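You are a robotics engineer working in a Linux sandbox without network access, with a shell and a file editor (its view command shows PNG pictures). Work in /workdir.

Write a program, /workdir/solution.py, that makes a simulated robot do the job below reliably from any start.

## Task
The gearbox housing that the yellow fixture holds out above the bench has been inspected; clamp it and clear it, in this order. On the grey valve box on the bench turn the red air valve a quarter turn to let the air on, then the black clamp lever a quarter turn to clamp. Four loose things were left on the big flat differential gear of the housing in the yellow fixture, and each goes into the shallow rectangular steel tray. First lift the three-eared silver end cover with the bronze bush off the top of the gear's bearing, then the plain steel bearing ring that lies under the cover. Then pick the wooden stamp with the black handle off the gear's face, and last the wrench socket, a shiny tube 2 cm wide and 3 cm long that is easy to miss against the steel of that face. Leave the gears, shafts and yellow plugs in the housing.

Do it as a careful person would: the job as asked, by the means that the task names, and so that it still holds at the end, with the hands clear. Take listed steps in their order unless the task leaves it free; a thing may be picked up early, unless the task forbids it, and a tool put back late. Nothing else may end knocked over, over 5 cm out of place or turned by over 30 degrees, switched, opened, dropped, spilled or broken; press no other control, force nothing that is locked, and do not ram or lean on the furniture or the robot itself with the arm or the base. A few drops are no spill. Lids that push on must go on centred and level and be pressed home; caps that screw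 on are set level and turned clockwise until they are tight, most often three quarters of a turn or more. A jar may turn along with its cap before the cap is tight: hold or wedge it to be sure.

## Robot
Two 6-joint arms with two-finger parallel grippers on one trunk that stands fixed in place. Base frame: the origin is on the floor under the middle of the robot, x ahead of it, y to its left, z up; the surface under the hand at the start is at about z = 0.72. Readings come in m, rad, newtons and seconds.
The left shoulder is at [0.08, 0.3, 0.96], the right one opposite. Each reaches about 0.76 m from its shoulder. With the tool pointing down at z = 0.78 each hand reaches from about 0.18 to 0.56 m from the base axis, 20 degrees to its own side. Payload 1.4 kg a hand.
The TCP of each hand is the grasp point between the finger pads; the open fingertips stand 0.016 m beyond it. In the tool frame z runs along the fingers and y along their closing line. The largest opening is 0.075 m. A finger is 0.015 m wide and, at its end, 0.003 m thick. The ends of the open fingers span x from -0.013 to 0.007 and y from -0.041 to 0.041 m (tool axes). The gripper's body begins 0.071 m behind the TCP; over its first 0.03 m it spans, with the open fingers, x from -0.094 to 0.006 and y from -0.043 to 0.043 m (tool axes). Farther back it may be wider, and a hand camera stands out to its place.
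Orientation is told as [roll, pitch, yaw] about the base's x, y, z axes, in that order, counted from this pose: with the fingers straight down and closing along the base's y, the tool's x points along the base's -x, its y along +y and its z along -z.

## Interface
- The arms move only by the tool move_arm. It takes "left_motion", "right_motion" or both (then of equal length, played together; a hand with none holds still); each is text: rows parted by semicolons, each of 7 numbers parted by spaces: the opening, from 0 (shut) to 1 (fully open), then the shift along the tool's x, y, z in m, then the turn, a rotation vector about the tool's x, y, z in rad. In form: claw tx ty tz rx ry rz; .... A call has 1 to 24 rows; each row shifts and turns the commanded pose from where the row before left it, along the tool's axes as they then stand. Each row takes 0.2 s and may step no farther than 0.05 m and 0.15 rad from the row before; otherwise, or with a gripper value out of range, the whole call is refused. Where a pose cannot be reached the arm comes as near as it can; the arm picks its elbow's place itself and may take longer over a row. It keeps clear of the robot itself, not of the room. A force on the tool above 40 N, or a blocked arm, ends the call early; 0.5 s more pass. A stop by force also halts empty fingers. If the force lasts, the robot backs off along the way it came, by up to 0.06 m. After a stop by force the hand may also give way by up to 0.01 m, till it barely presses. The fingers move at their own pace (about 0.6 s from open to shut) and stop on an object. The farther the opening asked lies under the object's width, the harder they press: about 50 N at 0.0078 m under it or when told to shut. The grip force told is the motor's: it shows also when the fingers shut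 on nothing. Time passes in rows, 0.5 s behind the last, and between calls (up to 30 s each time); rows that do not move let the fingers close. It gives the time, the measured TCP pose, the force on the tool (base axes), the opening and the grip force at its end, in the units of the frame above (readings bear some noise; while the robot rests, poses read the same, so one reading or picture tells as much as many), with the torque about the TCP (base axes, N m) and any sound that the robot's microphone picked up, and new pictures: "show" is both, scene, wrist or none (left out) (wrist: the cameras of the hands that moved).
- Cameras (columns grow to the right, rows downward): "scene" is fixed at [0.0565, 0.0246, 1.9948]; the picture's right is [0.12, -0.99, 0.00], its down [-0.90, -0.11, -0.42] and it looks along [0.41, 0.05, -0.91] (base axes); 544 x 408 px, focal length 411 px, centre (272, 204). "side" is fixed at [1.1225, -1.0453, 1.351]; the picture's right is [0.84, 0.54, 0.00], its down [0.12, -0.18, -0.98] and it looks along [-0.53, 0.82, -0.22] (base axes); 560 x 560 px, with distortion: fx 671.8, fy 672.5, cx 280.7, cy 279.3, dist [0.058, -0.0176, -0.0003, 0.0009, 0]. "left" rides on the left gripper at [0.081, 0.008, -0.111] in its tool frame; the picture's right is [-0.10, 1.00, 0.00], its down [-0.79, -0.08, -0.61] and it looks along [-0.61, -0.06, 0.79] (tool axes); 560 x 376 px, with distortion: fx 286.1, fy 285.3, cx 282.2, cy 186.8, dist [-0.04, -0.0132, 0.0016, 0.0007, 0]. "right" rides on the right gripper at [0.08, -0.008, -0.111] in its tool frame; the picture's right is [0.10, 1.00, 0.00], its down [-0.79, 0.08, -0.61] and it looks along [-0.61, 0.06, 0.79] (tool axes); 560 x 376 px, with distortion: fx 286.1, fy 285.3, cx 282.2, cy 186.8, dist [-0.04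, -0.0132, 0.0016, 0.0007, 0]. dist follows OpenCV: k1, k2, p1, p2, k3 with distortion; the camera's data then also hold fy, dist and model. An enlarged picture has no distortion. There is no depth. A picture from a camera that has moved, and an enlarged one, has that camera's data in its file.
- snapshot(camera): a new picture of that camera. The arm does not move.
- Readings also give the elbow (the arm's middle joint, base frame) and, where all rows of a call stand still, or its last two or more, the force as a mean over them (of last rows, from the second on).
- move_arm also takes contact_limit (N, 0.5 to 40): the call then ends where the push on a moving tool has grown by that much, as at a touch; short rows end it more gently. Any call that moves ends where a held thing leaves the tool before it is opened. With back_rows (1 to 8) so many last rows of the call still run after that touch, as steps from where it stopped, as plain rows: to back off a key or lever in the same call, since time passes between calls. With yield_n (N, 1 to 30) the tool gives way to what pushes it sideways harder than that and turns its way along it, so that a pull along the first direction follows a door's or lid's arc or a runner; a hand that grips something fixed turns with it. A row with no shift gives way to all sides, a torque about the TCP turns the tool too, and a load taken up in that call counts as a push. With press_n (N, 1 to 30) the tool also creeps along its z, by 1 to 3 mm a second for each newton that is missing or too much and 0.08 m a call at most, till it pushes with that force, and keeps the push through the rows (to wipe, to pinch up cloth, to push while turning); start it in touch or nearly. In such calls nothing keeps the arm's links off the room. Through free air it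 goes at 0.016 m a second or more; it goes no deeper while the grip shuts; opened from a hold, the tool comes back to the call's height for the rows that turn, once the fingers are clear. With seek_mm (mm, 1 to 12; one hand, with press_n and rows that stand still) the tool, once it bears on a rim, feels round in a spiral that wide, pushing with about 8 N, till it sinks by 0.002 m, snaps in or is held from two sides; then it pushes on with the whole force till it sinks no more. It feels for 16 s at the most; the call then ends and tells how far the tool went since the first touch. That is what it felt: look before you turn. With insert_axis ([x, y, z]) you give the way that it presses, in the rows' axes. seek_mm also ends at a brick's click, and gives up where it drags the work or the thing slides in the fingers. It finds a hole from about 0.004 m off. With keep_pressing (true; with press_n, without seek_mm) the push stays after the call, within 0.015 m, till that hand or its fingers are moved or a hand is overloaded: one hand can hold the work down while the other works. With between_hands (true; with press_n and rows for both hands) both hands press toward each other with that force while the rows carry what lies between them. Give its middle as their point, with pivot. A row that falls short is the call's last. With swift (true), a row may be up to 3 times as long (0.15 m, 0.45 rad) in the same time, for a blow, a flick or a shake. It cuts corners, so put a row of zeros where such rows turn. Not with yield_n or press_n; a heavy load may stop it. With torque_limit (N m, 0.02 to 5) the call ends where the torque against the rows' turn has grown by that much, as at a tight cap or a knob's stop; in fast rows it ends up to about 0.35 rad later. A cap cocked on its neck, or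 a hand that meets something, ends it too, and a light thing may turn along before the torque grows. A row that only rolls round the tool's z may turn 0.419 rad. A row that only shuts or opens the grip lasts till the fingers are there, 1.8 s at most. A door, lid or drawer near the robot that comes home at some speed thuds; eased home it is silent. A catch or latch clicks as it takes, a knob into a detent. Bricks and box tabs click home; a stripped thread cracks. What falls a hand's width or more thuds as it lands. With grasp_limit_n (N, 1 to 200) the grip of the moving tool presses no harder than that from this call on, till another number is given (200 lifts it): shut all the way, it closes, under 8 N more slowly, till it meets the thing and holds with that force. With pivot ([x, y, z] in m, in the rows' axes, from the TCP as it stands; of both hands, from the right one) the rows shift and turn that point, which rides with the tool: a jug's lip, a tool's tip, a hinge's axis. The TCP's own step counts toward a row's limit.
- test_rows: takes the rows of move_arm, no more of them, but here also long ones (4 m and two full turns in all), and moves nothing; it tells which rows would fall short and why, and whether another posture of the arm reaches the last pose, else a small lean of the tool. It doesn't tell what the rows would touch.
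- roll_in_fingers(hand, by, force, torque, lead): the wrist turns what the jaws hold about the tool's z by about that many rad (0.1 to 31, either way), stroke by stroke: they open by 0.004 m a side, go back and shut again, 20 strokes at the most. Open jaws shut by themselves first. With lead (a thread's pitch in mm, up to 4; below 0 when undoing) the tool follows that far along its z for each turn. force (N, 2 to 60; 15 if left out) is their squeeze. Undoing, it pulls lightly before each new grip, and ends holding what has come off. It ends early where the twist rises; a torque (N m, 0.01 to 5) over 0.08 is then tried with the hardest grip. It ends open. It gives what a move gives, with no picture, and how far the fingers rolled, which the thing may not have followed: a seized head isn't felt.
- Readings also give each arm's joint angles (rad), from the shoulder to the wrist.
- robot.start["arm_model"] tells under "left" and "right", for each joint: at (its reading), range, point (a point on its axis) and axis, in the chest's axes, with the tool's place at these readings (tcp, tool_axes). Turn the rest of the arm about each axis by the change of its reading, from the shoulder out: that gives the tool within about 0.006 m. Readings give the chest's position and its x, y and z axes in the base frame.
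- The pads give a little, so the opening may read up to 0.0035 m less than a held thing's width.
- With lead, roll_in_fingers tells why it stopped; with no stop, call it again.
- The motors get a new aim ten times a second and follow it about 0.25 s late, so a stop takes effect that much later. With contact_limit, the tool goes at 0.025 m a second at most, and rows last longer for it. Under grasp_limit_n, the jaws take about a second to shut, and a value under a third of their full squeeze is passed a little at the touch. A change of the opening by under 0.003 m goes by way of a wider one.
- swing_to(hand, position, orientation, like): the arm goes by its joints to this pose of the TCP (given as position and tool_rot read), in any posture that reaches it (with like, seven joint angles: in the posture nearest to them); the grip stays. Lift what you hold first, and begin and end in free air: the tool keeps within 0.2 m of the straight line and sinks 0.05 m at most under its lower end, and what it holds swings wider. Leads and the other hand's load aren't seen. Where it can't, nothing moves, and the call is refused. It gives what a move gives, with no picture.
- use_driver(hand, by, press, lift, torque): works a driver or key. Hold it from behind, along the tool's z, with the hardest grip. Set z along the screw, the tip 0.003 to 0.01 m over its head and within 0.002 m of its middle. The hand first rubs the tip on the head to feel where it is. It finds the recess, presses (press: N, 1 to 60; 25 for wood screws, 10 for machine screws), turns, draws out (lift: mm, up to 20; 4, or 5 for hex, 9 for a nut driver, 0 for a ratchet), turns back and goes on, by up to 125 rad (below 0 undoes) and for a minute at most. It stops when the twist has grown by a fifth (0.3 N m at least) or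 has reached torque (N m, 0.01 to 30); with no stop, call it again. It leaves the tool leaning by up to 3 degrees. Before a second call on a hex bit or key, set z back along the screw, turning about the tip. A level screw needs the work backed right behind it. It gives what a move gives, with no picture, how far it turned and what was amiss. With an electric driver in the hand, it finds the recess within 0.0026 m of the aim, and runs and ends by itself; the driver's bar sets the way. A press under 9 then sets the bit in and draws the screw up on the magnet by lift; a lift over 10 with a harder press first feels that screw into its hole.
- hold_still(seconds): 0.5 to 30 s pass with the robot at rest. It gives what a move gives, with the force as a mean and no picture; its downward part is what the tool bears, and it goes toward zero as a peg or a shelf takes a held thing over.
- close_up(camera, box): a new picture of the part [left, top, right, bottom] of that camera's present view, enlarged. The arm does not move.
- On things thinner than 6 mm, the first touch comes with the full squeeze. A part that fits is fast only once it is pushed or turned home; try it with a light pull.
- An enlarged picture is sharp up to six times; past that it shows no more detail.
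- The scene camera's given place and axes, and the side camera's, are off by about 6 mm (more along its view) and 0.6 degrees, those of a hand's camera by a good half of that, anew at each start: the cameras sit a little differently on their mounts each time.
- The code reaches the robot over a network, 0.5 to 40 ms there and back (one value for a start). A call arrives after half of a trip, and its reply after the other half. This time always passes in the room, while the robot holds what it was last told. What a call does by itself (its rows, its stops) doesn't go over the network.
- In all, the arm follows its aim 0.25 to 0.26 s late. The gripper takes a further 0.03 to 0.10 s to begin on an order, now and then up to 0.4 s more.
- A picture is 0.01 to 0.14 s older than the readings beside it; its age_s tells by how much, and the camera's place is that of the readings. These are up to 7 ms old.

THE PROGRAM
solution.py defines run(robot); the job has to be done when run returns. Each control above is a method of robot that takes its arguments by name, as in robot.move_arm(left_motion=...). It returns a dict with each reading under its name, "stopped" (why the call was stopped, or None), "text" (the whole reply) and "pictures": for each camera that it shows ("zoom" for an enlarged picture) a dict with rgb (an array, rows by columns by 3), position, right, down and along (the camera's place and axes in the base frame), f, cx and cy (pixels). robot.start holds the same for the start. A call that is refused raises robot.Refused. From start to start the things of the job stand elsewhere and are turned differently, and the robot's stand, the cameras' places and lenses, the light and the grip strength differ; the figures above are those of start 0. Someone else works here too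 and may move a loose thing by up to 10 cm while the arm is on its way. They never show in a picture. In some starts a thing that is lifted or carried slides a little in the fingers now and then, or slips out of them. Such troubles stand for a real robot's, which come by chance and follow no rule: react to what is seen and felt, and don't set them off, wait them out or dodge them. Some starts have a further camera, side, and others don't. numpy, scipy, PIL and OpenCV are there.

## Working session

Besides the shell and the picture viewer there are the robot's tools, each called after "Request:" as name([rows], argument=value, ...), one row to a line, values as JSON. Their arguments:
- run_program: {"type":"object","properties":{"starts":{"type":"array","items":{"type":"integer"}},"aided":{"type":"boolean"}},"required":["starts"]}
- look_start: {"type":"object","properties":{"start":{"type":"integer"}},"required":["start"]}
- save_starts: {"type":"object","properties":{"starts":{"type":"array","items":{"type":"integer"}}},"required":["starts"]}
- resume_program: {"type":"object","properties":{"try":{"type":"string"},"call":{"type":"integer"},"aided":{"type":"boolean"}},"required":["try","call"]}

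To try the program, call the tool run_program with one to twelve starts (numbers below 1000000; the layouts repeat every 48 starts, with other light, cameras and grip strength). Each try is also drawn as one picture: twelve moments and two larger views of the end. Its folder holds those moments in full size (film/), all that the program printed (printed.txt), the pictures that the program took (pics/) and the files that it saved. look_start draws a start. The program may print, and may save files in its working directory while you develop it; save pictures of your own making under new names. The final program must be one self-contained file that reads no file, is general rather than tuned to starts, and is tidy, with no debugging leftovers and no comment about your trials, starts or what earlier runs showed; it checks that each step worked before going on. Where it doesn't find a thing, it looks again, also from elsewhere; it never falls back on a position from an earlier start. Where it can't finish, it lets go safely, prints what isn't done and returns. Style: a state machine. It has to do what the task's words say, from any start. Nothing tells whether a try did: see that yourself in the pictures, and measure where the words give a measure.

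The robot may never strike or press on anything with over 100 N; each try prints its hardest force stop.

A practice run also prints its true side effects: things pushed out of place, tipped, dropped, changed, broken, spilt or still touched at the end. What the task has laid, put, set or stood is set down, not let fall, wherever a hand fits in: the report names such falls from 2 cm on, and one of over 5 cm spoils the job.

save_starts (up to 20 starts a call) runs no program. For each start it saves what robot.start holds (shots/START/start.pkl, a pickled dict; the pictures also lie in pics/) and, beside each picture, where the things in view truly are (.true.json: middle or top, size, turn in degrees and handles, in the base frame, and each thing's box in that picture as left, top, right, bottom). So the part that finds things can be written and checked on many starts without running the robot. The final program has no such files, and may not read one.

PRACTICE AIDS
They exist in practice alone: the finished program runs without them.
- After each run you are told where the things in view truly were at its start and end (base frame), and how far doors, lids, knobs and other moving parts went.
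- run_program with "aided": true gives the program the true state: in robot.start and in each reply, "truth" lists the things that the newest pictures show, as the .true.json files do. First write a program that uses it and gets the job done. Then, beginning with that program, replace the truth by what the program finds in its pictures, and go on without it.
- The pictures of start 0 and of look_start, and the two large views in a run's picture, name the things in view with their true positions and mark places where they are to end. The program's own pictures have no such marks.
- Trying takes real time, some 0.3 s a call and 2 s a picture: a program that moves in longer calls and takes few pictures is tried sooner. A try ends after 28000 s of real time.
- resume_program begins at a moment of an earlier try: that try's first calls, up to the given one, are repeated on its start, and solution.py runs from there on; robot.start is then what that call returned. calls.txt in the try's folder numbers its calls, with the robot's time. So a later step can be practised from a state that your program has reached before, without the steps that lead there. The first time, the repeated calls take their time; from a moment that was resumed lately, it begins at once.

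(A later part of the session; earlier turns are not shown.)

Request:
run_program(starts=[8055,8035,8018,8031,8024,8045,8050,8028], aided=true)

```text
start 8055: the program ran to its end; ended at 294 s after 113 calls; force stops 0; side effects: end cover on the floor; picture: runs/087_start8055/film.png
truly, at the start (base frame, m): red air valve middle [0.53, -0.146, 0.794], turned to 0.0 degrees (shut 0.0, open 90.0); black clamp lever middle [0.546, -0.255, 0.794], turned to 90.0 degrees (shut 0.0, open 90.0); bearing end cover middle [0.58, 0.246, 1.227], turned -90.0 degrees; steel drip tray middle [0.364, -0.158, 0.732], turned -87.0 degrees; bearing outer ring middle [0.577, 0.249, 1.209], turned -90.0 degrees; inspection stamp middle [0.508, 0.208, 1.195], turned -59.0 degrees; socket middle [0.515, 0.29, 1.175], turned -90.0 degrees; taper roller bearing middle [0.51, 0.31, 0.735], turned -90.0 degrees; taper roller bearing middle [0.51, 0.23, 0.735], turned -60.0 degrees; taper roller bearing middle [0.51, 0.15, 0.735], turned -30.0 degrees; blue parts tray middle [0.56, 0.19, 0.729], turned -90.0 degrees; taper roller bearing middle [0.51, 0.07, 0.735], turned 0.0 degrees; differential gear middle [0.577, 0.249, 1.111], turned -39.0 degrees; plugs drawer middle [0.336, -0.07, 0.597], slid to 0.0 (shut 0.0, open 0.36); gauge plunger middle [0.59, -0.63, 0.801], slid to -0.0 (shut 0.0, open 0.037); bolts drawer middle [0.336, -0.57, 0.597], slid to 0.0 (shut 0.0, open 0.36)
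truly, at the end (base frame, m): red air valve middle [0.53, -0.146, 0.794], turned to 0.0 degrees (shut 0.0, open 90.0); black clamp lever middle [0.546, -0.255, 0.794], turned to 90.0 degrees (shut 0.0, open 90.0); bearing end cover middle [-0.602, -0.108, 0.01], turned -177.0 degrees; steel drip tray middle [0.364, -0.158, 0.732], turned -87.0 degrees; bearing outer ring middle [0.319, -0.127, 0.732], turned -167.0 degrees; inspection stamp middle [0.508, 0.208, 1.195], turned -59.0 degrees; socket middle [0.512, 0.301, 1.175], turned -94.0 degrees; plugs drawer middle [0.336, -0.07, 0.597], slid to 0.0 (shut 0.0, open 0.36); taper roller bearing middle [0.51, 0.07, 0.735], turned 0.0 degrees; taper roller bearing middle [0.51, 0.15, 0.735], turned -30.0 degrees; gauge lifting lever middle [0.595, -0.674, 0.858], turned to -0.0 degrees (shut 0.0, open 60.0); gauge plunger middle [0.59, -0.63, 0.801], slid to -0.0 (shut 0.0, open 0.037); bolts drawer middle [0.336, -0.57, 0.597], slid to 0.0 (shut 0.0, open 0.36); taper roller bearing middle [0.51, 0.23, 0.735], turned -60.0 degrees; blue parts tray middle [0.56, 0.19, 0.729], turned -90.0 degrees; short-pinion output shaft middle [0.632, 0.135, 1.082], turned -22.0 degrees
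truly, parts that move: red air valve turns from 0 (shut) to 90 (open) degrees: 0 at the start, 0 to 0 on the way, 0 at the end; black clamp lever turns from 0 (shut) to 90 (open) degrees: 90 at the start, 90 to 90 on the way, 90 at the end; plugs drawer slides from 0 (shut) to 360 (open) mm: 0 at the start, 0 to 0 on the way, 0 at the end; gauge plunger slides from 0 (shut) to 37 (open) mm: -0 at the start, -0 to -0 on the way, -0 at the end; bolts drawer slides from 0 (shut) to 360 (open) mm: 0 at the start, 0 to 0 on the way, 0 at the end; gauge lifting lever turns from 0 (shut) to 60 (open) degrees: -0 at the start, -0 to -0 on the way, -0 at the end; bronze bush slides from 0 (shut) to 11 (open) mm: 0 at the start, 0 to 0 on the way, 0 at the end; yellow clamp jaw slides from -3 (shut) to 40 (open) mm: 0.7 at the start, 0.7 to 0.7 on the way, 0.7 at the end
Setback: the left arm stopped in row 5 (left hand): the held thing left the tool; the commanded pose is now the measured one.
LOST end cover
CAP
Not done: the end cover, the stamp, the socket.
[293.2] END real 617

start 8035: the program ran to its end; ended at 279 s after 106 calls; force stops 0; side effects: end cover on the floor; picture: runs/087_start8035/film.png
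truly, at the start (base frame, m): red air valve middle [0.343, -0.548, 0.794], turned to 0.0 degrees (shut 0.0, open 90.0); black clamp lever middle [0.276, -0.637, 0.794], turned to 90.0 degrees (shut 0.0, open 90.0); bearing end cover middle [0.655, -0.307, 1.227], turned -135.0 degrees; steel drip tray middle [0.247, -0.301, 0.732], turned -41.0 degrees; bearing outer ring middle [0.654, -0.303, 1.209], turned -135.0 degrees; inspection stamp middle [0.577, -0.282, 1.195], turned -104.0 degrees; socket middle [0.64, -0.23, 1.175], turned -135.0 degrees; plugs drawer middle [0.259, -0.358, 0.597], slid to 0.0 (shut 0.0, open 0.36); taper roller bearing middle [0.481, -0.382, 0.735], turned -45.0 degrees; short-pinion output shaft middle [0.59, 0.365, 1.314], turned -95.0 degrees; gearbox housing middle [0.676, 0.366, 1.294], turned -112.0 degrees; input shaft middle [0.656, 0.277, 1.357], turned -61.0 degrees
truly, at the end (base frame, m): red air valve middle [0.343, -0.548, 0.794], turned to 0.0 degrees (shut 0.0, open 90.0); black clamp lever middle [0.276, -0.637, 0.794], turned to 90.0 degrees (shut 0.0, open 90.0); bearing end cover middle [0.518, 0.46, 0.025], turned -62.0 degrees; steel drip tray middle [0.247, -0.301, 0.732], turned -41.0 degrees; bearing outer ring middle [0.556, -0.29, 1.168], turned -131.0 degrees; inspection stamp middle [0.663, 0.306, 0.633], turned -163.0 degrees; socket middle [0.64, -0.23, 1.175], turned -135.0 degrees; differential gear middle [0.654, -0.303, 1.111], turned -84.0 degrees; short-pinion output shaft middle [0.613, -0.422, 1.082], turned -67.0 degrees; yellow dust plug middle [0.598, -0.523, 1.151], turned -111.0 degrees; gearbox housing middle [0.689, -0.381, 1.061], turned -84.0 degrees; wide-gear output shaft middle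 [0.756, -0.387, 1.079], turned -50.0 degrees; input shaft middle [0.713, -0.469, 1.125], turned -33.0 degrees; short-pinion output shaft middle [0.59, 0.365, 1.314], turned -95.0 degrees; gearbox housing middle [0.676, 0.366, 1.294], turned -112.0 degrees; yellow dust plug middle [0.802, -0.481, 1.151], turned -111.0 degrees
truly, parts that move: red air valve turns from 0 (shut) to 90 (open) degrees: 0 at the start, 0 to 0 on the way, 0 at the end; black clamp lever turns from 0 (shut) to 90 (open) degrees: 90 at the start, 90 to 90 on the way, 90 at the end; plugs drawer slides from 0 (shut) to 360 (open) mm: 0 at the start, 0 to 0 on the way, 0 at the end; bronze bush slides from 0 (shut) to 11 (open) mm: 0 at the start, 0 to 0 on the way, -0 at the end; yellow clamp jaw slides from -3 (shut) to 40 (open) mm: 0.7 at the start, 0.7 to 0.7 on the way, 0.7 at the end
DROP end cover 111
Setback: dropped.
LOST end cover
DROP bearing ring 91
Setback: dropped.
CAP
Not done: the end cover, the bearing ring, the stamp, the socket.
[279.2] END real 626

start 8018: the program ran to its end; ended at 373 s after 214 calls; force stops 0; side effects: stamp on the floor; picture: runs/087_start8018/film.png
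truly, at the start (base frame, m): red air valve middle [0.63, -0.146, 0.794], turned to 0.0 degrees (shut 0.0, open 90.0); black clamp lever middle [0.646, -0.255, 0.794], turned to 90.0 degrees (shut 0.0, open 90.0); bearing end cover middle [0.68, 0.246, 1.227], turned -90.0 degrees; steel drip tray middle [0.371, -0.115, 0.732], turned 87.0 degrees; bearing outer ring middle [0.677, 0.249, 1.209], turned -90.0 degrees; inspection stamp middle [0.608, 0.208, 1.195], turned -59.0 degrees; socket middle [0.615, 0.29, 1.175], turned -90.0 degrees; taper roller bearing middle [0.61, 0.31, 0.735], turned -90.0 degrees; taper roller bearing middle [0.61, 0.23, 0.735], turned -60.0 degrees; taper roller bearing middle [0.61, 0.15, 0.735], turned -30.0 degrees; blue parts tray middle [0.66, 0.19, 0.729], turned -90.0 degrees; taper roller bearing middle [0.61, 0.07, 0.735], turned 0.0 degrees; differential gear middle [0.677, 0.249, 1.111], turned -39.0 degrees; plugs drawer middle [0.436, -0.07, 0.597], slid to 0.0 (shut 0.0, open 0.36); bolts drawer middle [0.436, -0.57, 0.597], slid to 0.0 (shut 0.0, open 0.36); short-pinion output shaft middle [0.732, 0.135, 1.082], turned -22.0 degrees
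truly, at the end (base frame, m): red air valve middle [0.63, -0.146, 0.794], turned to 0.0 degrees (shut 0.0, open 90.0); black clamp lever middle [0.646, -0.255, 0.794], turned to 90.0 degrees (shut 0.0, open 90.0); bearing end cover middle [0.399, -0.123, 0.734], turned -162.0 degrees; steel drip tray middle [0.371, -0.115, 0.732], turned 87.0 degrees; bearing outer ring middle [0.655, 0.198, 1.189], turned -26.0 degrees; inspection stamp middle [-0.475, -0.177, 0.013], turned 57.0 degrees; socket middle [0.621, 0.294, 1.175], turned -85.0 degrees; differential gear middle [0.677, 0.249, 1.111], turned -39.0 degrees; short-pinion output shaft middle [0.732, 0.135, 1.082], turned -22.0 degrees; yellow dust plug middle [0.793, 0.053, 1.151], turned -66.0 degrees; gearbox housing middle [0.756, 0.218, 1.061], turned -39.0 degrees; wide-gear output shaft middle [0.808, 0.261, 1.079], turned -5.0 degrees; bolts drawer middle [0.436, -0.57, 0.597], slid to 0.0 (shut 0.0, open 0.36); input shaft middle [0.836, 0.173, 1.125], turned 12.0 degrees
truly, parts that move: red air valve turns from 0 (shut) to 90 (open) degrees: 0 at the start, 0 to 0 on the way, 0 at the end; black clamp lever turns from 0 (shut) to 90 (open) degrees: 90 at the start, 90 to 90 on the way, 90 at the end; plugs drawer slides from 0 (shut) to 360 (open) mm: 0 at the start, 0 to 0 on the way, 0 at the end; bolts drawer slides from 0 (shut) to 360 (open) mm: 0 at the start, 0 to 0 on the way, 0 at the end; gauge power key slides from 0 (shut) to 2 (open) mm: -0 at the start, -0 to -0 on the way, -0 at the end; bronze bush slides from 0 (shut) to 11 (open) mm: 0 at the start, 0 to 0 on the way, -0 at the end; yellow clamp jaw slides from -3 (shut) to 40 (open) mm: 0.7 at the start, 0.7 to 0.7 on the way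, 0.7 at the end
DROP end cover 99
Setback: dropped.
DROP bearing ring 8
Setback: dropped.
Setback: the bearing ring is not where it was.
LOST bearing ring
DROP stamp 59
Setback: dropped.
CAP
Not done: the bearing ring, the stamp, the socket.
[373.1] END real 580

start 8031: the program ran to its end; ended at 399 s after 222 calls; force stops 0; side effects: none; picture: runs/087_start8031/film.png
truly, at the start (base frame, m): red air valve middle [0.63, -0.096, 0.794], turned to 0.0 degrees (shut 0.0, open 90.0); black clamp lever middle [0.646, -0.205, 0.794], turned to 90.0 degrees (shut 0.0, open 90.0); bearing end cover middle [0.68, 0.296, 1.227], turned -90.0 degrees; steel drip tray middle [0.373, 0.033, 0.732], turned 17.0 degrees; bearing outer ring middle [0.677, 0.299, 1.209], turned -90.0 degrees; inspection stamp middle [0.608, 0.258, 1.195], turned -59.0 degrees; socket middle [0.615, 0.34, 1.175], turned -90.0 degrees; taper roller bearing middle [0.61, 0.28, 0.735], turned -60.0 degrees; taper roller bearing middle [0.61, 0.36, 0.735], turned -90.0 degrees; taper roller bearing middle [0.61, 0.2, 0.735], turned -30.0 degrees; blue parts tray middle [0.66, 0.24, 0.729], turned -90.0 degrees; taper roller bearing middle [0.61, 0.12, 0.735], turned 0.0 degrees; bolts drawer middle [0.436, -0.52, 0.597], slid to 0.0 (shut 0.0, open 0.36); differential gear middle [0.677, 0.299, 1.111], turned -39.0 degrees; gauge power key middle [0.678, -0.58, 0.855], slid to -0.0 (shut 0.0, open 0.002); plugs drawer middle [0.436, -0.02, 0.597], slid to 0.0 (shut 0.0, open 0.36)
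truly, at the end (base frame, m): red air valve middle [0.63, -0.096, 0.794], turned to 0.0 degrees (shut 0.0, open 90.0); black clamp lever middle [0.646, -0.205, 0.794], turned to 90.0 degrees (shut 0.0, open 90.0); bearing end cover middle [0.399, 0.002, 0.734], turned 172.0 degrees; steel drip tray middle [0.373, 0.033, 0.732], turned 17.0 degrees; bearing outer ring middle [0.391, 0.097, 0.732], turned -142.0 degrees; inspection stamp middle [0.631, 0.231, 1.195], turned -36.0 degrees; socket middle [0.616, 0.34, 1.175], turned -90.0 degrees; bronze bush middle [0.399, 0.002, 0.745], slid to -0.0 (shut 0.0, open 0.011); plugs drawer middle [0.436, -0.02, 0.597], slid to 0.0 (shut 0.0, open 0.36); taper roller bearing middle [0.61, 0.12, 0.735], turned 0.0 degrees; taper roller bearing middle [0.61, 0.2, 0.735], turned -30.0 degrees; taper roller bearing middle [0.61, 0.28, 0.735], turned -60.0 degrees; blue parts tray middle [0.661, 0.24, 0.729], turned -90.0 degrees; bolts drawer middle [0.436, -0.52, 0.597], slid to 0.0 (shut 0.0, open 0.36); taper roller bearing middle [0.61, 0.36, 0.735], turned -90.0 degrees
truly, parts that move: red air valve turns from 0 (shut) to 90 (open) degrees: 0 at the start, 0 to 0 on the way, 0 at the end; black clamp lever turns from 0 (shut) to 90 (open) degrees: 90 at the start, 90 to 90 on the way, 90 at the end; bolts drawer slides from 0 (shut) to 360 (open) mm: 0 at the start, 0 to 0 on the way, 0 at the end; gauge power key slides from 0 (shut) to 2 (open) mm: -0 at the start, -0 to -0 on the way, -0 at the end; plugs drawer slides from 0 (shut) to 360 (open) mm: 0 at the start, 0 to 0 on the way, 0 at the end; bronze bush slides from 0 (shut) to 11 (open) mm: 0 at the start, 0 to 0 on the way, -0 at the end; yellow clamp jaw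 slides from -3 (shut) to 40 (open) mm: 0.7 at the start, 0.7 to 0.7 on the way, 0.7 at the end
DROP end cover 125
Setback: dropped.
DROP bearing ring 72
Setback: dropped.
CAP
Not done: the stamp, the socket.
[398.3] END real 620

start 8024: the program ran to its end; ended at 292 s after 117 calls; force stops 0; side effects: none; picture: runs/087_start8024/film.png
truly, at the start (base frame, m): red air valve middle [0.53, -0.146, 0.794], turned to 0.0 degrees (shut 0.0, open 90.0); black clamp lever middle [0.546, -0.255, 0.794], turned to 90.0 degrees (shut 0.0, open 90.0); bearing end cover middle [0.58, 0.246, 1.227], turned -90.0 degrees; steel drip tray middle [0.307, -0.179, 0.732], turned -163.0 degrees; bearing outer ring middle [0.577, 0.249, 1.209], turned -90.0 degrees; inspection stamp middle [0.508, 0.208, 1.195], turned -59.0 degrees; socket middle [0.515, 0.29, 1.175], turned -90.0 degrees; taper roller bearing middle [0.51, 0.31, 0.735], turned -90.0 degrees; taper roller bearing middle [0.51, 0.23, 0.735], turned -60.0 degrees; taper roller bearing middle [0.51, 0.15, 0.735], turned -30.0 degrees; blue parts tray middle [0.56, 0.19, 0.729], turned -90.0 degrees; taper roller bearing middle [0.51, 0.07, 0.735], turned 0.0 degrees; differential gear middle [0.577, 0.249, 1.111], turned -39.0 degrees; plugs drawer middle [0.336, -0.07, 0.597], slid to 0.0 (shut 0.0, open 0.36); gauge plunger middle [0.59, -0.63, 0.801], slid to -0.0 (shut 0.0, open 0.037); bolts drawer middle [0.336, -0.57, 0.597], slid to 0.0 (shut 0.0, open 0.36)
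truly, at the end (base frame, m): red air valve middle [0.53, -0.146, 0.794], turned to 0.0 degrees (shut 0.0, open 90.0); black clamp lever middle [0.546, -0.255, 0.794], turned to 90.0 degrees (shut 0.0, open 90.0); bearing end cover middle [0.457, 0.257, 1.17], turned -90.0 degrees; steel drip tray middle [0.307, -0.179, 0.732], turned -163.0 degrees; bearing outer ring middle [0.577, 0.249, 1.209], turned -90.0 degrees; inspection stamp middle [0.508, 0.208, 1.195], turned -59.0 degrees; socket middle [0.515, 0.29, 1.175], turned -90.0 degrees; taper roller bearing middle [0.51, 0.23, 0.735], turned -60.0 degrees; taper roller bearing middle [0.51, 0.31, 0.735], turned -90.0 degrees; taper roller bearing middle [0.51, 0.15, 0.735], turned -30.0 degrees; blue parts tray middle [0.56, 0.19, 0.729], turned -90.0 degrees; taper roller bearing middle [0.51, 0.07, 0.735], turned 0.0 degrees; steel spacer middle [0.73, 0.3, 0.726], turned -92.0 degrees; steel spacer middle [0.73, 0.225, 0.727], turned -104.0 degrees; steel spacer middle [0.73, 0.15, 0.728], turned -89.0 degrees; differential gear middle [0.577, 0.249, 1.111], turned -39.0 degrees
truly, parts that move: red air valve turns from 0 (shut) to 90 (open) degrees: 0 at the start, 0 to 0 on the way, 0 at the end; black clamp lever turns from 0 (shut) to 90 (open) degrees: 90 at the start, 90 to 90 on the way, 90 at the end; plugs drawer slides from 0 (shut) to 360 (open) mm: 0 at the start, 0 to 0 on the way, 0 at the end; gauge plunger slides from 0 (shut) to 37 (open) mm: -0 at the start, -0 to -0 on the way, -0 at the end; bolts drawer slides from 0 (shut) to 360 (open) mm: 0 at the start, 0 to 0 on the way, 0 at the end; gauge lifting lever turns from 0 (shut) to 60 (open) degrees: -0 at the start, -0 to -0 on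 the way, -0 at the end; bronze bush slides from 0 (shut) to 11 (open) mm: 0 at the start, 0 to 0 on the way, -0 at the end; yellow clamp jaw slides from -3 (shut) to 40 (open) mm: 0.7 at the start, 0.7 to 0.7 on the way, 0.7 at the end
Setback: the gear is not in sight.
DROP end cover 120
Setback: dropped.
Setback: the fingers did not get the end cover.
CAP
Not done: the end cover, the bearing ring, the stamp, the socket.
[291.5] END real 602

start 8045: the program ran to its end; ended at 400 s after 225 calls; force stops 0; side effects: none; picture: runs/087_start8045/film.png
truly, at the start (base frame, m): red air valve middle [0.58, -0.146, 0.794], turned to 0.0 degrees (shut 0.0, open 90.0); black clamp lever middle [0.596, -0.255, 0.794], turned to 90.0 degrees (shut 0.0, open 90.0); bearing end cover middle [0.63, 0.246, 1.227], turned -90.0 degrees; steel drip tray middle [0.388, -0.047, 0.732], turned 8.0 degrees; bearing outer ring middle [0.627, 0.249, 1.209], turned -90.0 degrees; inspection stamp middle [0.558, 0.208, 1.195], turned -59.0 degrees; socket middle [0.565, 0.29, 1.175], turned -90.0 degrees; taper roller bearing middle [0.56, 0.31, 0.735], turned -90.0 degrees; taper roller bearing middle [0.56, 0.23, 0.735], turned -60.0 degrees; taper roller bearing middle [0.56, 0.15, 0.735], turned -30.0 degrees; blue parts tray middle [0.61, 0.19, 0.729], turned -90.0 degrees; plugs drawer middle [0.386, -0.07, 0.597], slid to 0.0 (shut 0.0, open 0.36); taper roller bearing middle [0.56, 0.07, 0.735], turned 0.0 degrees; bolts drawer middle [0.386, -0.57, 0.597], slid to 0.0 (shut 0.0, open 0.36); differential gear middle [0.627, 0.249, 1.111], turned -39.0 degrees; gauge plunger middle [0.64, -0.63, 0.801], slid to -0.0 (shut 0.0, open 0.037)
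truly, at the end (base frame, m): red air valve middle [0.58, -0.146, 0.794], turned to 0.0 degrees (shut 0.0, open 90.0); black clamp lever middle [0.596, -0.255, 0.794], turned to 90.0 degrees (shut 0.0, open 90.0); bearing end cover middle [0.416, -0.083, 0.745], turned -137.0 degrees; steel drip tray middle [0.388, -0.047, 0.732], turned 8.0 degrees; bearing outer ring middle [0.353, -0.01, 0.732], turned -104.0 degrees; inspection stamp middle [0.54, 0.21, 1.195], turned -61.0 degrees; socket middle [0.565, 0.29, 1.175], turned -90.0 degrees; differential gear middle [0.627, 0.249, 1.111], turned -39.0 degrees; short-pinion output shaft middle [0.682, 0.135, 1.082], turned -22.0 degrees; yellow dust plug middle [0.743, 0.053, 1.151], turned -66.0 degrees; wide-gear output shaft middle [0.758, 0.261, 1.079], turned -5.0 degrees; gearbox housing middle [0.706, 0.218, 1.061], turned -39.0 degrees; input shaft middle [0.786, 0.173, 1.125], turned 12.0 degrees; bolts drawer middle [0.386, -0.57, 0.597], slid to 0.0 (shut 0.0, open 0.36); yellow dust plug middle [0.857, 0.227, 1.151], turned -66.0 degrees; gauge plunger middle [0.64, -0.63, 0.801], slid to -0.0 (shut 0.0, open 0.037)
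truly, parts that move: red air valve turns from 0 (shut) to 90 (open) degrees: 0 at the start, 0 to 0 on the way, 0 at the end; black clamp lever turns from 0 (shut) to 90 (open) degrees: 90 at the start, 90 to 90 on the way, 90 at the end; plugs drawer slides from 0 (shut) to 360 (open) mm: 0 at the start, 0 to 0 on the way, 0 at the end; bolts drawer slides from 0 (shut) to 360 (open) mm: 0 at the start, 0 to 0 on the way, 0 at the end; gauge plunger slides from 0 (shut) to 37 (open) mm: -0 at the start, -0 to -0 on the way, -0 at the end; bronze bush slides from 0 (shut) to 11 (open) mm: 0 at the start, 0 to 0 on the way, 0 at the end; yellow clamp jaw slides from -3 (shut) to 40 (open) mm: 0.7 at the start, 0.7 to 0.7 on the way, 0.7 at the end; gauge power key slides from 0 (shut) to 2 (open) mm: -0 at the start, -0 to -0 on the way, -0 at the end
Setback: the left arm stopped in row 24 (left hand): the held thing left the tool; the commanded pose is now the measured one.
DROP bearing ring 93
Setback: dropped.
Setback: the left arm stopped in row 23 (left hand): the held thing left the tool; the commanded pose is now the measured one.
DROP stamp 19
Setback: dropped.
CAP
Not done: the stamp, the socket.
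[399.6] END real 603

start 8050: the program ran to its end; ended at 387 s after 210 calls; force stops 0; side effects: none; picture: runs/087_start8050/film.png
truly, at the start (base frame, m): red air valve middle [0.58, -0.096, 0.794], turned to 0.0 degrees (shut 0.0, open 90.0); black clamp lever middle [0.596, -0.205, 0.794], turned to 90.0 degrees (shut 0.0, open 90.0); bearing end cover middle [0.63, 0.296, 1.227], turned -90.0 degrees; steel drip tray middle [0.376, -0.155, 0.732], turned -155.0 degrees; bearing outer ring middle [0.627, 0.299, 1.209], turned -90.0 degrees; inspection stamp middle [0.558, 0.258, 1.195], turned -59.0 degrees; socket middle [0.565, 0.34, 1.175], turned -90.0 degrees; taper roller bearing middle [0.56, 0.28, 0.735], turned -60.0 degrees; taper roller bearing middle [0.56, 0.36, 0.735], turned -90.0 degrees; taper roller bearing middle [0.56, 0.2, 0.735], turned -30.0 degrees; taper roller bearing middle [0.56, 0.12, 0.735], turned 0.0 degrees; blue parts tray middle [0.61, 0.24, 0.729], turned -90.0 degrees; bolts drawer middle [0.386, -0.52, 0.597], slid to 0.0 (shut 0.0, open 0.36); gauge plunger middle [0.64, -0.58, 0.801], slid to -0.0 (shut 0.0, open 0.037); differential gear middle [0.627, 0.299, 1.111], turned -39.0 degrees; plugs drawer middle [0.386, -0.02, 0.597], slid to 0.0 (shut 0.0, open 0.36)
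truly, at the end (base frame, m): red air valve middle [0.58, -0.096, 0.794], turned to 0.0 degrees (shut 0.0, open 90.0); black clamp lever middle [0.596, -0.205, 0.794], turned to 90.0 degrees (shut 0.0, open 90.0); bearing end cover middle [0.412, -0.191, 0.734], turned -160.0 degrees; steel drip tray middle [0.376, -0.155, 0.732], turned -155.0 degrees; bearing outer ring middle [0.328, -0.122, 0.732], turned 167.0 degrees; inspection stamp middle [0.392, -0.099, 0.737], turned -147.0 degrees; socket middle [0.565, 0.34, 1.175], turned -90.0 degrees; bronze bush middle [0.412, -0.191, 0.745], slid to 0.0 (shut 0.0, open 0.011); plugs drawer middle [0.386, -0.02, 0.597], slid to 0.0 (shut 0.0, open 0.36); taper roller bearing middle [0.56, 0.12, 0.735], turned 0.0 degrees; taper roller bearing middle [0.56, 0.2, 0.735], turned -30.0 degrees; bolts drawer middle [0.386, -0.52, 0.597], slid to 0.0 (shut 0.0, open 0.36); gauge plunger middle [0.64, -0.58, 0.801], slid to -0.0 (shut 0.0, open 0.037)
truly, parts that move: red air valve turns from 0 (shut) to 90 (open) degrees: 0 at the start, 0 to 0 on the way, 0 at the end; black clamp lever turns from 0 (shut) to 90 (open) degrees: 90 at the start, 90 to 90 on the way, 90 at the end; bolts drawer slides from 0 (shut) to 360 (open) mm: 0 at the start, 0 to 0 on the way, 0 at the end; gauge plunger slides from 0 (shut) to 37 (open) mm: -0 at the start, -0 to -0 on the way, -0 at the end; plugs drawer slides from 0 (shut) to 360 (open) mm: 0 at the start, 0 to 0 on the way, 0 at the end; bronze bush slides from 0 (shut) to 11 (open) mm: 0 at the start, 0 to 0 on the way, 0 at the end; yellow clamp jaw slides from -3 (shut) to 40 (open) mm: 0.7 at the start, 0.7 to 0.7 on the way, 0.7 at the end; gauge power key slides from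 0 (shut) to 2 (open) mm: -0 at the start, -0 to -0 on the way, -0 at the end
Setback: the left arm stopped in row 14 (left hand): the held thing left the tool; the commanded pose is now the measured one.
DROP stamp 48
Setback: dropped.
CAP
Not done: the socket.
[386.1] END real 608

start 8028: the program ran to its end; ended at 398 s after 234 calls; force stops 0; side effects: stamp was dropped, not set down; socket was dropped, not set down; picture: runs/087_start8028/film.png
truly, at the start (base frame, m): red air valve middle [0.58, -0.146, 0.794], turned to 0.0 degrees (shut 0.0, open 90.0); black clamp lever middle [0.596, -0.255, 0.794], turned to 90.0 degrees (shut 0.0, open 90.0); bearing end cover middle [0.63, 0.246, 1.227], turned -90.0 degrees; steel drip tray middle [0.411, -0.115, 0.732], turned -9.0 degrees; bearing outer ring middle [0.627, 0.249, 1.209], turned -90.0 degrees; inspection stamp middle [0.558, 0.208, 1.195], turned -59.0 degrees; socket middle [0.565, 0.29, 1.175], turned -90.0 degrees; taper roller bearing middle [0.56, 0.31, 0.735], turned -90.0 degrees; taper roller bearing middle [0.56, 0.23, 0.735], turned -60.0 degrees; taper roller bearing middle [0.56, 0.15, 0.735], turned -30.0 degrees; blue parts tray middle [0.61, 0.19, 0.729], turned -90.0 degrees; plugs drawer middle [0.386, -0.07, 0.597], slid to 0.0 (shut 0.0, open 0.36); taper roller bearing middle [0.56, 0.07, 0.735], turned 0.0 degrees; bolts drawer middle [0.386, -0.57, 0.597], slid to 0.0 (shut 0.0, open 0.36); differential gear middle [0.627, 0.249, 1.111], turned -39.0 degrees; gauge power key middle [0.628, -0.63, 0.855], slid to -0.0 (shut 0.0, open 0.002)
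truly, at the end (base frame, m): red air valve middle [0.58, -0.146, 0.794], turned to 0.0 degrees (shut 0.0, open 90.0); black clamp lever middle [0.596, -0.255, 0.794], turned to 90.0 degrees (shut 0.0, open 90.0); bearing end cover middle [0.419, -0.157, 0.734], turned -121.0 degrees; steel drip tray middle [0.412, -0.118, 0.732], turned -9.0 degrees; bearing outer ring middle [0.388, -0.067, 0.732], turned -89.0 degrees; inspection stamp middle [0.456, -0.07, 0.737], turned -94.0 degrees; socket middle [0.755, 0.359, 0.73], turned -111.0 degrees; taper roller bearing middle [0.56, 0.31, 0.735], turned -90.0 degrees; taper roller bearing middle [0.56, 0.23, 0.735], turned -60.0 degrees; taper roller bearing middle [0.56, 0.15, 0.735], turned -30.0 degrees; blue parts tray middle [0.61, 0.19, 0.729], turned -90.0 degrees; taper roller bearing middle [0.56, 0.07, 0.735], turned 0.0 degrees; differential gear middle [0.627, 0.249, 1.111], turned -39.0 degrees; gauge power key middle [0.628, -0.63, 0.855], slid to -0.0 (shut 0.0, open 0.002); bolts drawer middle [0.386, -0.57, 0.597], slid to 0.0 (shut 0.0, open 0.36); gauge lifting lever middle [0.645, -0.674, 0.858], turned to -0.0 degrees (shut 0.0, open 60.0)
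truly, parts that move: red air valve turns from 0 (shut) to 90 (open) degrees: 0 at the start, 0 to 0 on the way, 0 at the end; black clamp lever turns from 0 (shut) to 90 (open) degrees: 90 at the start, 90 to 90 on the way, 90 at the end; plugs drawer slides from 0 (shut) to 360 (open) mm: 0 at the start, 0 to 0 on the way, 0 at the end; bolts drawer slides from 0 (shut) to 360 (open) mm: 0 at the start, 0 to 0 on the way, 0 at the end; gauge power key slides from 0 (shut) to 2 (open) mm: -0 at the start, -0 to -0 on the way, -0 at the end; gauge lifting lever turns from 0 (shut) to 60 (open) degrees: -0 at the start, -0 to -0 on the way, -0 at the end; bronze bush slides from 0 (shut) to 11 (open) mm: 0 at the start, 0 to 0 on the way, 0 at the end; gauge plunger slides from 0 (shut) to 37 (open) mm: -0 at the start, -0 to -0 on the way, -0 at the end
DROP stamp 37
Setback: dropped.
DROP socket 56
Setback: dropped.
LOST socket
CAP
Not done: the socket.
[396.5] END real 582
```

```bash
cd /workdir && cat mk.sh && ./mk.sh final && cp solution.py dev/final_088.py && wc solution.py && awk 'length>120' solution.py | wc -l && grep -n -i -E "debug|hook|truth|DROP|open\(|imwrite|\.save" solution.py | head -30; python -c "import ast;ast.parse(open('solution.py').read())"; python -m pyflakes solution.py 2>&1 | head
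```

```text
#!/bin/sh
cd /workdir
if [ "$1" = final ]; then cat src/*.py > solution.py; else cat src/*.py dev/debug.py > solution.py; fi
python -m py_compile solution.py && wc -l solution.py
1824 solution.py
 1824 10895 94142 solution.py
0
905:        self.backdrop = np.full(self.scene.rgb.shape, np.nan)
953:    def keep_backdrop(self):
956:        self.backdrop = np.where(np.isnan(now), self.backdrop, now)
961:        fresh = np.abs(now - self.backdrop)
962:        change = np.minimum(fresh, np.abs(now)) - 0.5 * cv2.dilate(np.nan_to_num(abs(self.backdrop)), np.ones((3, 3)))
1472:            self.cell.keep_backdrop()
python3.13: No module named pyflakes
```

```bash
cd /workdir && diff dev/final_078.py solution.py | head -400
```

```text
399a400,408
>     def all_round(self):
>         """The edge score with all directions counting alike, so that a straight line cannot pass for a thing."""
>         if not len(self.pairs):
>             return 0.0
>         starts, ends = self.view.pixels(self.pairs).swapaxes(0, 1)
>         slants = np.exp(2j * np.angle((ends - starts) @ [1, 1j]))
>         seen = cv2.remap(self.view.edge_map(0), np.float32(starts[None]), None, cv2.INTER_LINEAR)[0] @ [1, 1j]
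>         return np.average((seen / slants).real, weights=1 / np.maximum((slants / slants[:, None]).real, 0).sum(1))
> 
498c507,508
<             found.append((thing, fit.edges - 0.005 * play))
---
>             doubt = 0.005 * play + 0.3 * np.mean(~view.unblocked(thing.hull()))
>             found.append((thing, min(fit.edges, Sketch(view, [thing]).all_round()) - doubt))
879c889,890
<                           [(0, 0), (180, 0), (138, 22), (138, 98)], list(product((22, 48, 158), (0, 60))),
---
>                           [(0, 0), (180, 0), *product([138], np.linspace(22, 98, 9))],
>                           list(product((22, 48, 158), (0, 60))),
1038,1039c1049,1053
<         return part is self.stamp and stands_near(
<             seek(view, [Thing(STAMP, self.gear.at)], 0.094, 90, samples=200000, allowed=on_face)[0][0])
---
>         if part is not self.stamp:
>             return False
>         sectors = [seek(view, [Thing(STAMP, self.gear.at + level(angle) * 0.078)], 0.024, 90, (), 15000, on_face)
>                    for angle in range(0, 360, 30)]
>         return stands_near(max(sectors, key=lambda find: find[1].edges + find[1].tint / 3)[0][0])
1053,1054c1067,1068
<     def find_fallen(self, part, spots):
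<         """Any way up, round the likeliest of some spots. Each has a reach, and a wide one holds more look-alikes.
---
>     def find_fallen(self, part, sights):
>         """Any way up, in the likeliest of some sights: a view, a spot and a reach. A wide one holds more look-alikes.
1059,1060c1073
<         for spot, reach in spots:
<             view = self.close_up(spot, reach + 0.06)
---
>         for view, spot, reach in sights:
1170a1184,1187
>     def over_rim(self, pose):
>         """A pose at the gear, raised as far as lets the hand's camera see over the housing's rim."""
>         return pose.moved(up=max(FACE_Z + 0.004 - pose.point(self.hand.mount.at)[2], 0))
> 
1476c1493,1495
<         self.register_gear()
---
>         view = self.register_gear()
>         if not (cell.stamp.stood or cell.find_on_gear(cell.stamp, view)):
>             raise Trouble('the stamp, which the hand has to pass, is not in sight')
1506c1525
<             hand.follow([pose.moved(up=max(FACE_Z + 0.004 - pose.point(hand.mount.at)[2], 0))], back / 4)
---
>             hand.follow([self.ways.over_rim(pose)], back / 4)
1509c1528,1531
<                 part.thing = None if self.grip.slide else part.thing
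---
>                 if self.grip.slide:
>                     part.thing = None
>                 elif part is cell.stamp and self.tries > 1:
>                     part.place = 'astray'
1618c1640
<         """Look for a part that is not where it was; failing that, have another look at the gear."""
---
>         """Look from above for a part that is not where it was; failing that, at the gear again, then from low down."""
1620c1642,1644
<         found = len(part.searches) < 5 and cell.find_fallen(part, self.likely_spots(part))
---
>         above = ((cell.close_up(spot, reach + 0.06), spot, reach) for spot, reach in self.likely_spots(part))
>         rounds = [above, self.low_sights()] if part.searches else [above]
>         found = len(part.searches) < 5 and any(cell.find_fallen(part, sights) for sights in rounds)
1662c1686,1687
<             hand.follow([goal.backed(back)], back / 4)
---
>             pose = goal.backed(back)
>             hand.follow([self.ways.over_rim(pose) if hand.site == 'gear' else pose], back / 4)
1663a1689
>         hand.creep(goal.backed(0.04))
1690c1716
<         cell = self.cell
---
>         cell, spots = self.cell, []
1693c1719,1722
<             yield from ((spot, 0.03) for spot in islice(cell.changes(part), 4))
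---
>             for spot in islice(cell.changes(part), 4):
>                 if all(np.linalg.norm(spot - other) > 0.005 for other in spots):
>                     spots.append(spot)
>                     yield spot, 0.03
1697a1727,1735
> 
>     def low_sights(self):
>         """The hand's own views of the bench before the housing, which may hide it from above."""
>         self.hand.claw = 1.0
>         self.view_tray(*self.ways.downward())
>         for y in (-0.18, -0.05, 0.08):
>             patch = Thing([Solid((0, 20), 85)], self.cell.gear.world([-0.2, y, BENCH_Z - FACE_Z]))
>             self.hand.travel(*self.ways.downward(), self.ways.over_bench(patch))
>             yield self.hand.look(), patch.at, 0.085
```

Request:
run_program(starts=[9000,9001,9002,9003,9004,9005,9006,9007,9008,9009,9010,9011])

```text
start 9000: the program ran to its end; ended at 415 s after 236 calls; force stops 0; side effects: none; picture: runs/088_start9000/film.png
truly, at the start (base frame, m): red air valve middle [0.58, -0.146, 0.794], turned to 0.0 degrees (shut 0.0, open 90.0); black clamp lever middle [0.596, -0.255, 0.794], turned to 90.0 degrees (shut 0.0, open 90.0); bearing end cover middle [0.63, 0.246, 1.227], turned -90.0 degrees; steel drip tray middle [0.347, 0.03, 0.732], turned 64.0 degrees; bearing outer ring middle [0.627, 0.249, 1.209], turned -90.0 degrees; inspection stamp middle [0.558, 0.208, 1.195], turned -59.0 degrees; socket middle [0.565, 0.29, 1.175], turned -90.0 degrees; taper roller bearing middle [0.56, 0.31, 0.735], turned -90.0 degrees; taper roller bearing middle [0.56, 0.23, 0.735], turned -60.0 degrees; taper roller bearing middle [0.56, 0.15, 0.735], turned -30.0 degrees; blue parts tray middle [0.61, 0.19, 0.729], turned -90.0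 degrees; plugs drawer middle [0.386, -0.07, 0.597], slid to 0.0 (shut 0.0, open 0.36); taper roller bearing middle [0.56, 0.07, 0.735], turned 0.0 degrees; bolts drawer middle [0.386, -0.57, 0.597], slid to 0.0 (shut 0.0, open 0.36); differential gear middle [0.627, 0.249, 1.111], turned -39.0 degrees; gauge plunger middle [0.64, -0.63, 0.801], slid to -0.0 (shut 0.0, open 0.037)
truly, at the end (base frame, m): red air valve middle [0.596, -0.13, 0.794], turned to 90.0 degrees (shut 0.0, open 90.0); black clamp lever middle [0.58, -0.271, 0.794], turned to -0.0 degrees (shut 0.0, open 90.0); bearing end cover middle [0.372, -0.003, 0.734], turned -130.0 degrees; steel drip tray middle [0.347, 0.03, 0.732], turned 64.0 degrees; bearing outer ring middle [0.318, 0.073, 0.732], turned -122.0 degrees; inspection stamp middle [0.281, 0.018, 0.758], turned -127.0 degrees; socket middle [0.432, 0.06, 0.738], turned -166.0 degrees; differential gear middle [0.627, 0.249, 1.111], turned -39.0 degrees; taper roller bearing middle [0.56, 0.23, 0.735], turned -60.0 degrees; taper roller bearing middle [0.56, 0.31, 0.735], turned -90.0 degrees; taper roller bearing middle [0.56, 0.15, 0.735], turned -30.0 degrees; short-pinion output shaft middle [0.682, 0.135, 1.082], turned -22.0 degrees; bronze bush middle [0.372, -0.003, 0.745], slid to 0.0 (shut 0.0, open 0.011); blue parts tray middle [0.61, 0.19, 0.729], turned -90.0 degrees; taper roller bearing middle [0.56, 0.07, 0.735], turned 0.0 degrees; gearbox housing middle [0.706, 0.218, 1.061], turned -39.0 degrees
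truly, parts that move: red air valve turns from 0 (shut) to 90 (open) degrees: 0 at the start, 0 to 90 on the way, 90 at the end; black clamp lever turns from 0 (shut) to 90 (open) degrees: 90 at the start, -0 to 90 on the way, -0 at the end; plugs drawer slides from 0 (shut) to 360 (open) mm: 0 at the start, 0 to 0 on the way, 0 at the end; bolts drawer slides from 0 (shut) to 360 (open) mm: 0 at the start, 0 to 0 on the way, 0 at the end; gauge plunger slides from 0 (shut) to 37 (open) mm: -0 at the start, -0 to -0 on the way, -0 at the end; gauge lifting lever turns from 0 (shut) to 60 (open) degrees: -0 at the start, -0 to -0 on the way, -0 at the end; bronze bush slides from 0 (shut) to 11 (open) mm: 0 at the start, 0 to 0 on the way, 0 at the end; yellow clamp jaw slides from -3 (shut) to 40 (open) mm: 0.7 at the start, 0.7 to 0.7 on the way, 0.7 at the end
All done.

start 9001: the program ran to its end; ended at 428 s after 180 calls; force stops 0; side effects: none; picture: runs/088_start9001/film.png
truly, at the start (base frame, m): red air valve middle [0.63, -0.146, 0.794], turned to 0.0 degrees (shut 0.0, open 90.0); black clamp lever middle [0.646, -0.255, 0.794], turned to 90.0 degrees (shut 0.0, open 90.0); bearing end cover middle [0.68, 0.246, 1.227], turned -90.0 degrees; steel drip tray middle [0.421, -0.005, 0.732], turned -30.0 degrees; bearing outer ring middle [0.677, 0.249, 1.209], turned -90.0 degrees; inspection stamp middle [0.608, 0.208, 1.195], turned -59.0 degrees; socket middle [0.615, 0.29, 1.175], turned -90.0 degrees; taper roller bearing middle [0.61, 0.31, 0.735], turned -90.0 degrees; taper roller bearing middle [0.61, 0.23, 0.735], turned -60.0 degrees; taper roller bearing middle [0.61, 0.15, 0.735], turned -30.0 degrees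; blue parts tray middle [0.66, 0.19, 0.729], turned -90.0 degrees; taper roller bearing middle [0.61, 0.07, 0.735], turned 0.0 degrees; plugs drawer middle [0.436, -0.07, 0.597], slid to 0.0 (shut 0.0, open 0.36); differential gear middle [0.677, 0.249, 1.111], turned -39.0 degrees; bolts drawer middle [0.436, -0.57, 0.597], slid to 0.0 (shut 0.0, open 0.36); short-pinion output shaft middle [0.732, 0.135, 1.082], turned -22.0 degrees
truly, at the end (base frame, m): red air valve middle [0.646, -0.13, 0.794], turned to 90.0 degrees (shut 0.0, open 90.0); black clamp lever middle [0.63, -0.271, 0.794], turned to -0.0 degrees (shut 0.0, open 90.0); bearing end cover middle [0.459, 0.267, 0.745], turned -100.0 degrees; steel drip tray middle [0.421, -0.005, 0.732], turned -30.0 degrees; bearing outer ring middle [0.677, 0.249, 1.209], turned -90.0 degrees; inspection stamp middle [0.608, 0.209, 1.195], turned -59.0 degrees; socket middle [0.615, 0.29, 1.175], turned -90.0 degrees; bronze bush middle [0.452, 0.266, 0.737], slid to 0.0 (shut 0.0, open 0.011); taper roller bearing middle [0.61, 0.31, 0.735], turned -90.0 degrees; taper roller bearing middle [0.61, 0.23, 0.735], turned -60.0 degrees; taper roller bearing middle [0.61, 0.15, 0.735], turned -30.0 degrees; blue parts tray middle [0.66, 0.19, 0.729], turned -90.0 degrees; taper roller bearing middle [0.61, 0.07, 0.735], turned 0.0 degrees; differential gear middle [0.677, 0.249, 1.111], turned -39.0 degrees; bolts drawer middle [0.436, -0.57, 0.597], slid to 0.0 (shut 0.0, open 0.36); short-pinion output shaft middle [0.732, 0.135, 1.082], turned -22.0 degrees
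truly, parts that move: red air valve turns from 0 (shut) to 90 (open) degrees: 0 at the start, 0 to 90 on the way, 90 at the end; black clamp lever turns from 0 (shut) to 90 (open) degrees: 90 at the start, -0 to 90 on the way, -0 at the end; plugs drawer slides from 0 (shut) to 360 (open) mm: 0 at the start, 0 to 0 on the way, 0 at the end; bolts drawer slides from 0 (shut) to 360 (open) mm: 0 at the start, 0 to 0 on the way, 0 at the end; gauge plunger slides from 0 (shut) to 37 (open) mm: -0 at the start, -0 to -0 on the way, -0 at the end; gauge lifting lever turns from 0 (shut) to 60 (open) degrees: -0 at the start, -0 to -0 on the way, -0 at the end; bronze bush slides from 0 (shut) to 11 (open) mm: 0 at the start, 0 to 0 on the way, 0 at the end; yellow clamp jaw slides from -3 (shut) to 40 (open) mm: 0.7 at the start, 0.7 to 0.7 on the way, 0.7 at the end
Setback: the left arm stopped in row 21 (left hand): the held thing left the tool; the commanded pose is now the measured one.
Setback: the end cover is not where it was.
Not done: the end cover, the bearing ring, the stamp, the socket.

start 9002: the program ran to its end; ended at 437 s after 250 calls; force stops 0; side effects: none; picture: runs/088_start9002/film.png
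truly, at the start (base frame, m): red air valve middle [0.58, -0.146, 0.794], turned to 0.0 degrees (shut 0.0, open 90.0); black clamp lever middle [0.596, -0.255, 0.794], turned to 90.0 degrees (shut 0.0, open 90.0); bearing end cover middle [0.63, 0.246, 1.227], turned -90.0 degrees; steel drip tray middle [0.352, -0.095, 0.732], turned -121.0 degrees; bearing outer ring middle [0.627, 0.249, 1.209], turned -90.0 degrees; inspection stamp middle [0.558, 0.208, 1.195], turned -59.0 degrees; socket middle [0.565, 0.29, 1.175], turned -90.0 degrees; taper roller bearing middle [0.56, 0.31, 0.735], turned -90.0 degrees; taper roller bearing middle [0.56, 0.23, 0.735], turned -60.0 degrees; taper roller bearing middle [0.56, 0.15, 0.735], turned -30.0 degrees; blue parts tray middle [0.61, 0.19, 0.729], turned -90.0 degrees; plugs drawer middle [0.386, -0.07, 0.597], slid to 0.0 (shut 0.0, open 0.36); taper roller bearing middle [0.56, 0.07, 0.735], turned 0.0 degrees; bolts drawer middle [0.386, -0.57, 0.597], slid to 0.0 (shut 0.0, open 0.36); differential gear middle [0.627, 0.249, 1.111], turned -39.0 degrees; gauge plunger middle [0.64, -0.63, 0.801], slid to -0.0 (shut 0.0, open 0.037)
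truly, at the end (base frame, m): red air valve middle [0.596, -0.13, 0.794], turned to 90.0 degrees (shut 0.0, open 90.0); black clamp lever middle [0.58, -0.271, 0.794], turned to -0.0 degrees (shut 0.0, open 90.0); bearing end cover middle [0.378, -0.133, 0.734], turned -140.0 degrees; steel drip tray middle [0.352, -0.095, 0.732], turned -121.0 degrees; bearing outer ring middle [0.328, -0.05, 0.732], turned -113.0 degrees; inspection stamp middle [0.282, -0.108, 0.758], turned -137.0 degrees; socket middle [0.434, -0.088, 0.738], turned -175.0 degrees; differential gear middle [0.627, 0.249, 1.111], turned -39.0 degrees; taper roller bearing middle [0.56, 0.23, 0.735], turned -60.0 degrees; taper roller bearing middle [0.56, 0.31, 0.735], turned -90.0 degrees; taper roller bearing middle [0.56, 0.15, 0.735], turned -30.0 degrees; short-pinion output shaft middle [0.682, 0.135, 1.082], turned -22.0 degrees; blue parts tray middle [0.61, 0.19, 0.729], turned -90.0 degrees; taper roller bearing middle [0.56, 0.07, 0.735], turned 0.0 degrees; gearbox housing middle [0.706, 0.218, 1.061], turned -39.0 degrees; bolts drawer middle [0.386, -0.57, 0.597], slid to 0.0 (shut 0.0, open 0.36)
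truly, parts that move: red air valve turns from 0 (shut) to 90 (open) degrees: 0 at the start, 0 to 90 on the way, 90 at the end; black clamp lever turns from 0 (shut) to 90 (open) degrees: 90 at the start, -0 to 90 on the way, -0 at the end; plugs drawer slides from 0 (shut) to 360 (open) mm: 0 at the start, 0 to 0 on the way, 0 at the end; bolts drawer slides from 0 (shut) to 360 (open) mm: 0 at the start, 0 to 0 on the way, 0 at the end; gauge plunger slides from 0 (shut) to 37 (open) mm: -0 at the start, -0 to -0 on the way, -0 at the end; gauge lifting lever turns from 0 (shut) to 60 (open) degrees: -0 at the start, -0 to -0 on the way, -0 at the end; bronze bush slides from 0 (shut) to 11 (open) mm: 0 at the start, 0 to 0 on the way, 0 at the end; yellow clamp jaw slides from -3 (shut) to 40 (open) mm: 0.7 at the start, 0.7 to 0.7 on the way, 0.7 at the end
All done.

start 9003: the program ran to its end; ended at 471 s after 274 calls; force stops 0; side effects: none; picture: runs/088_start9003/film.png
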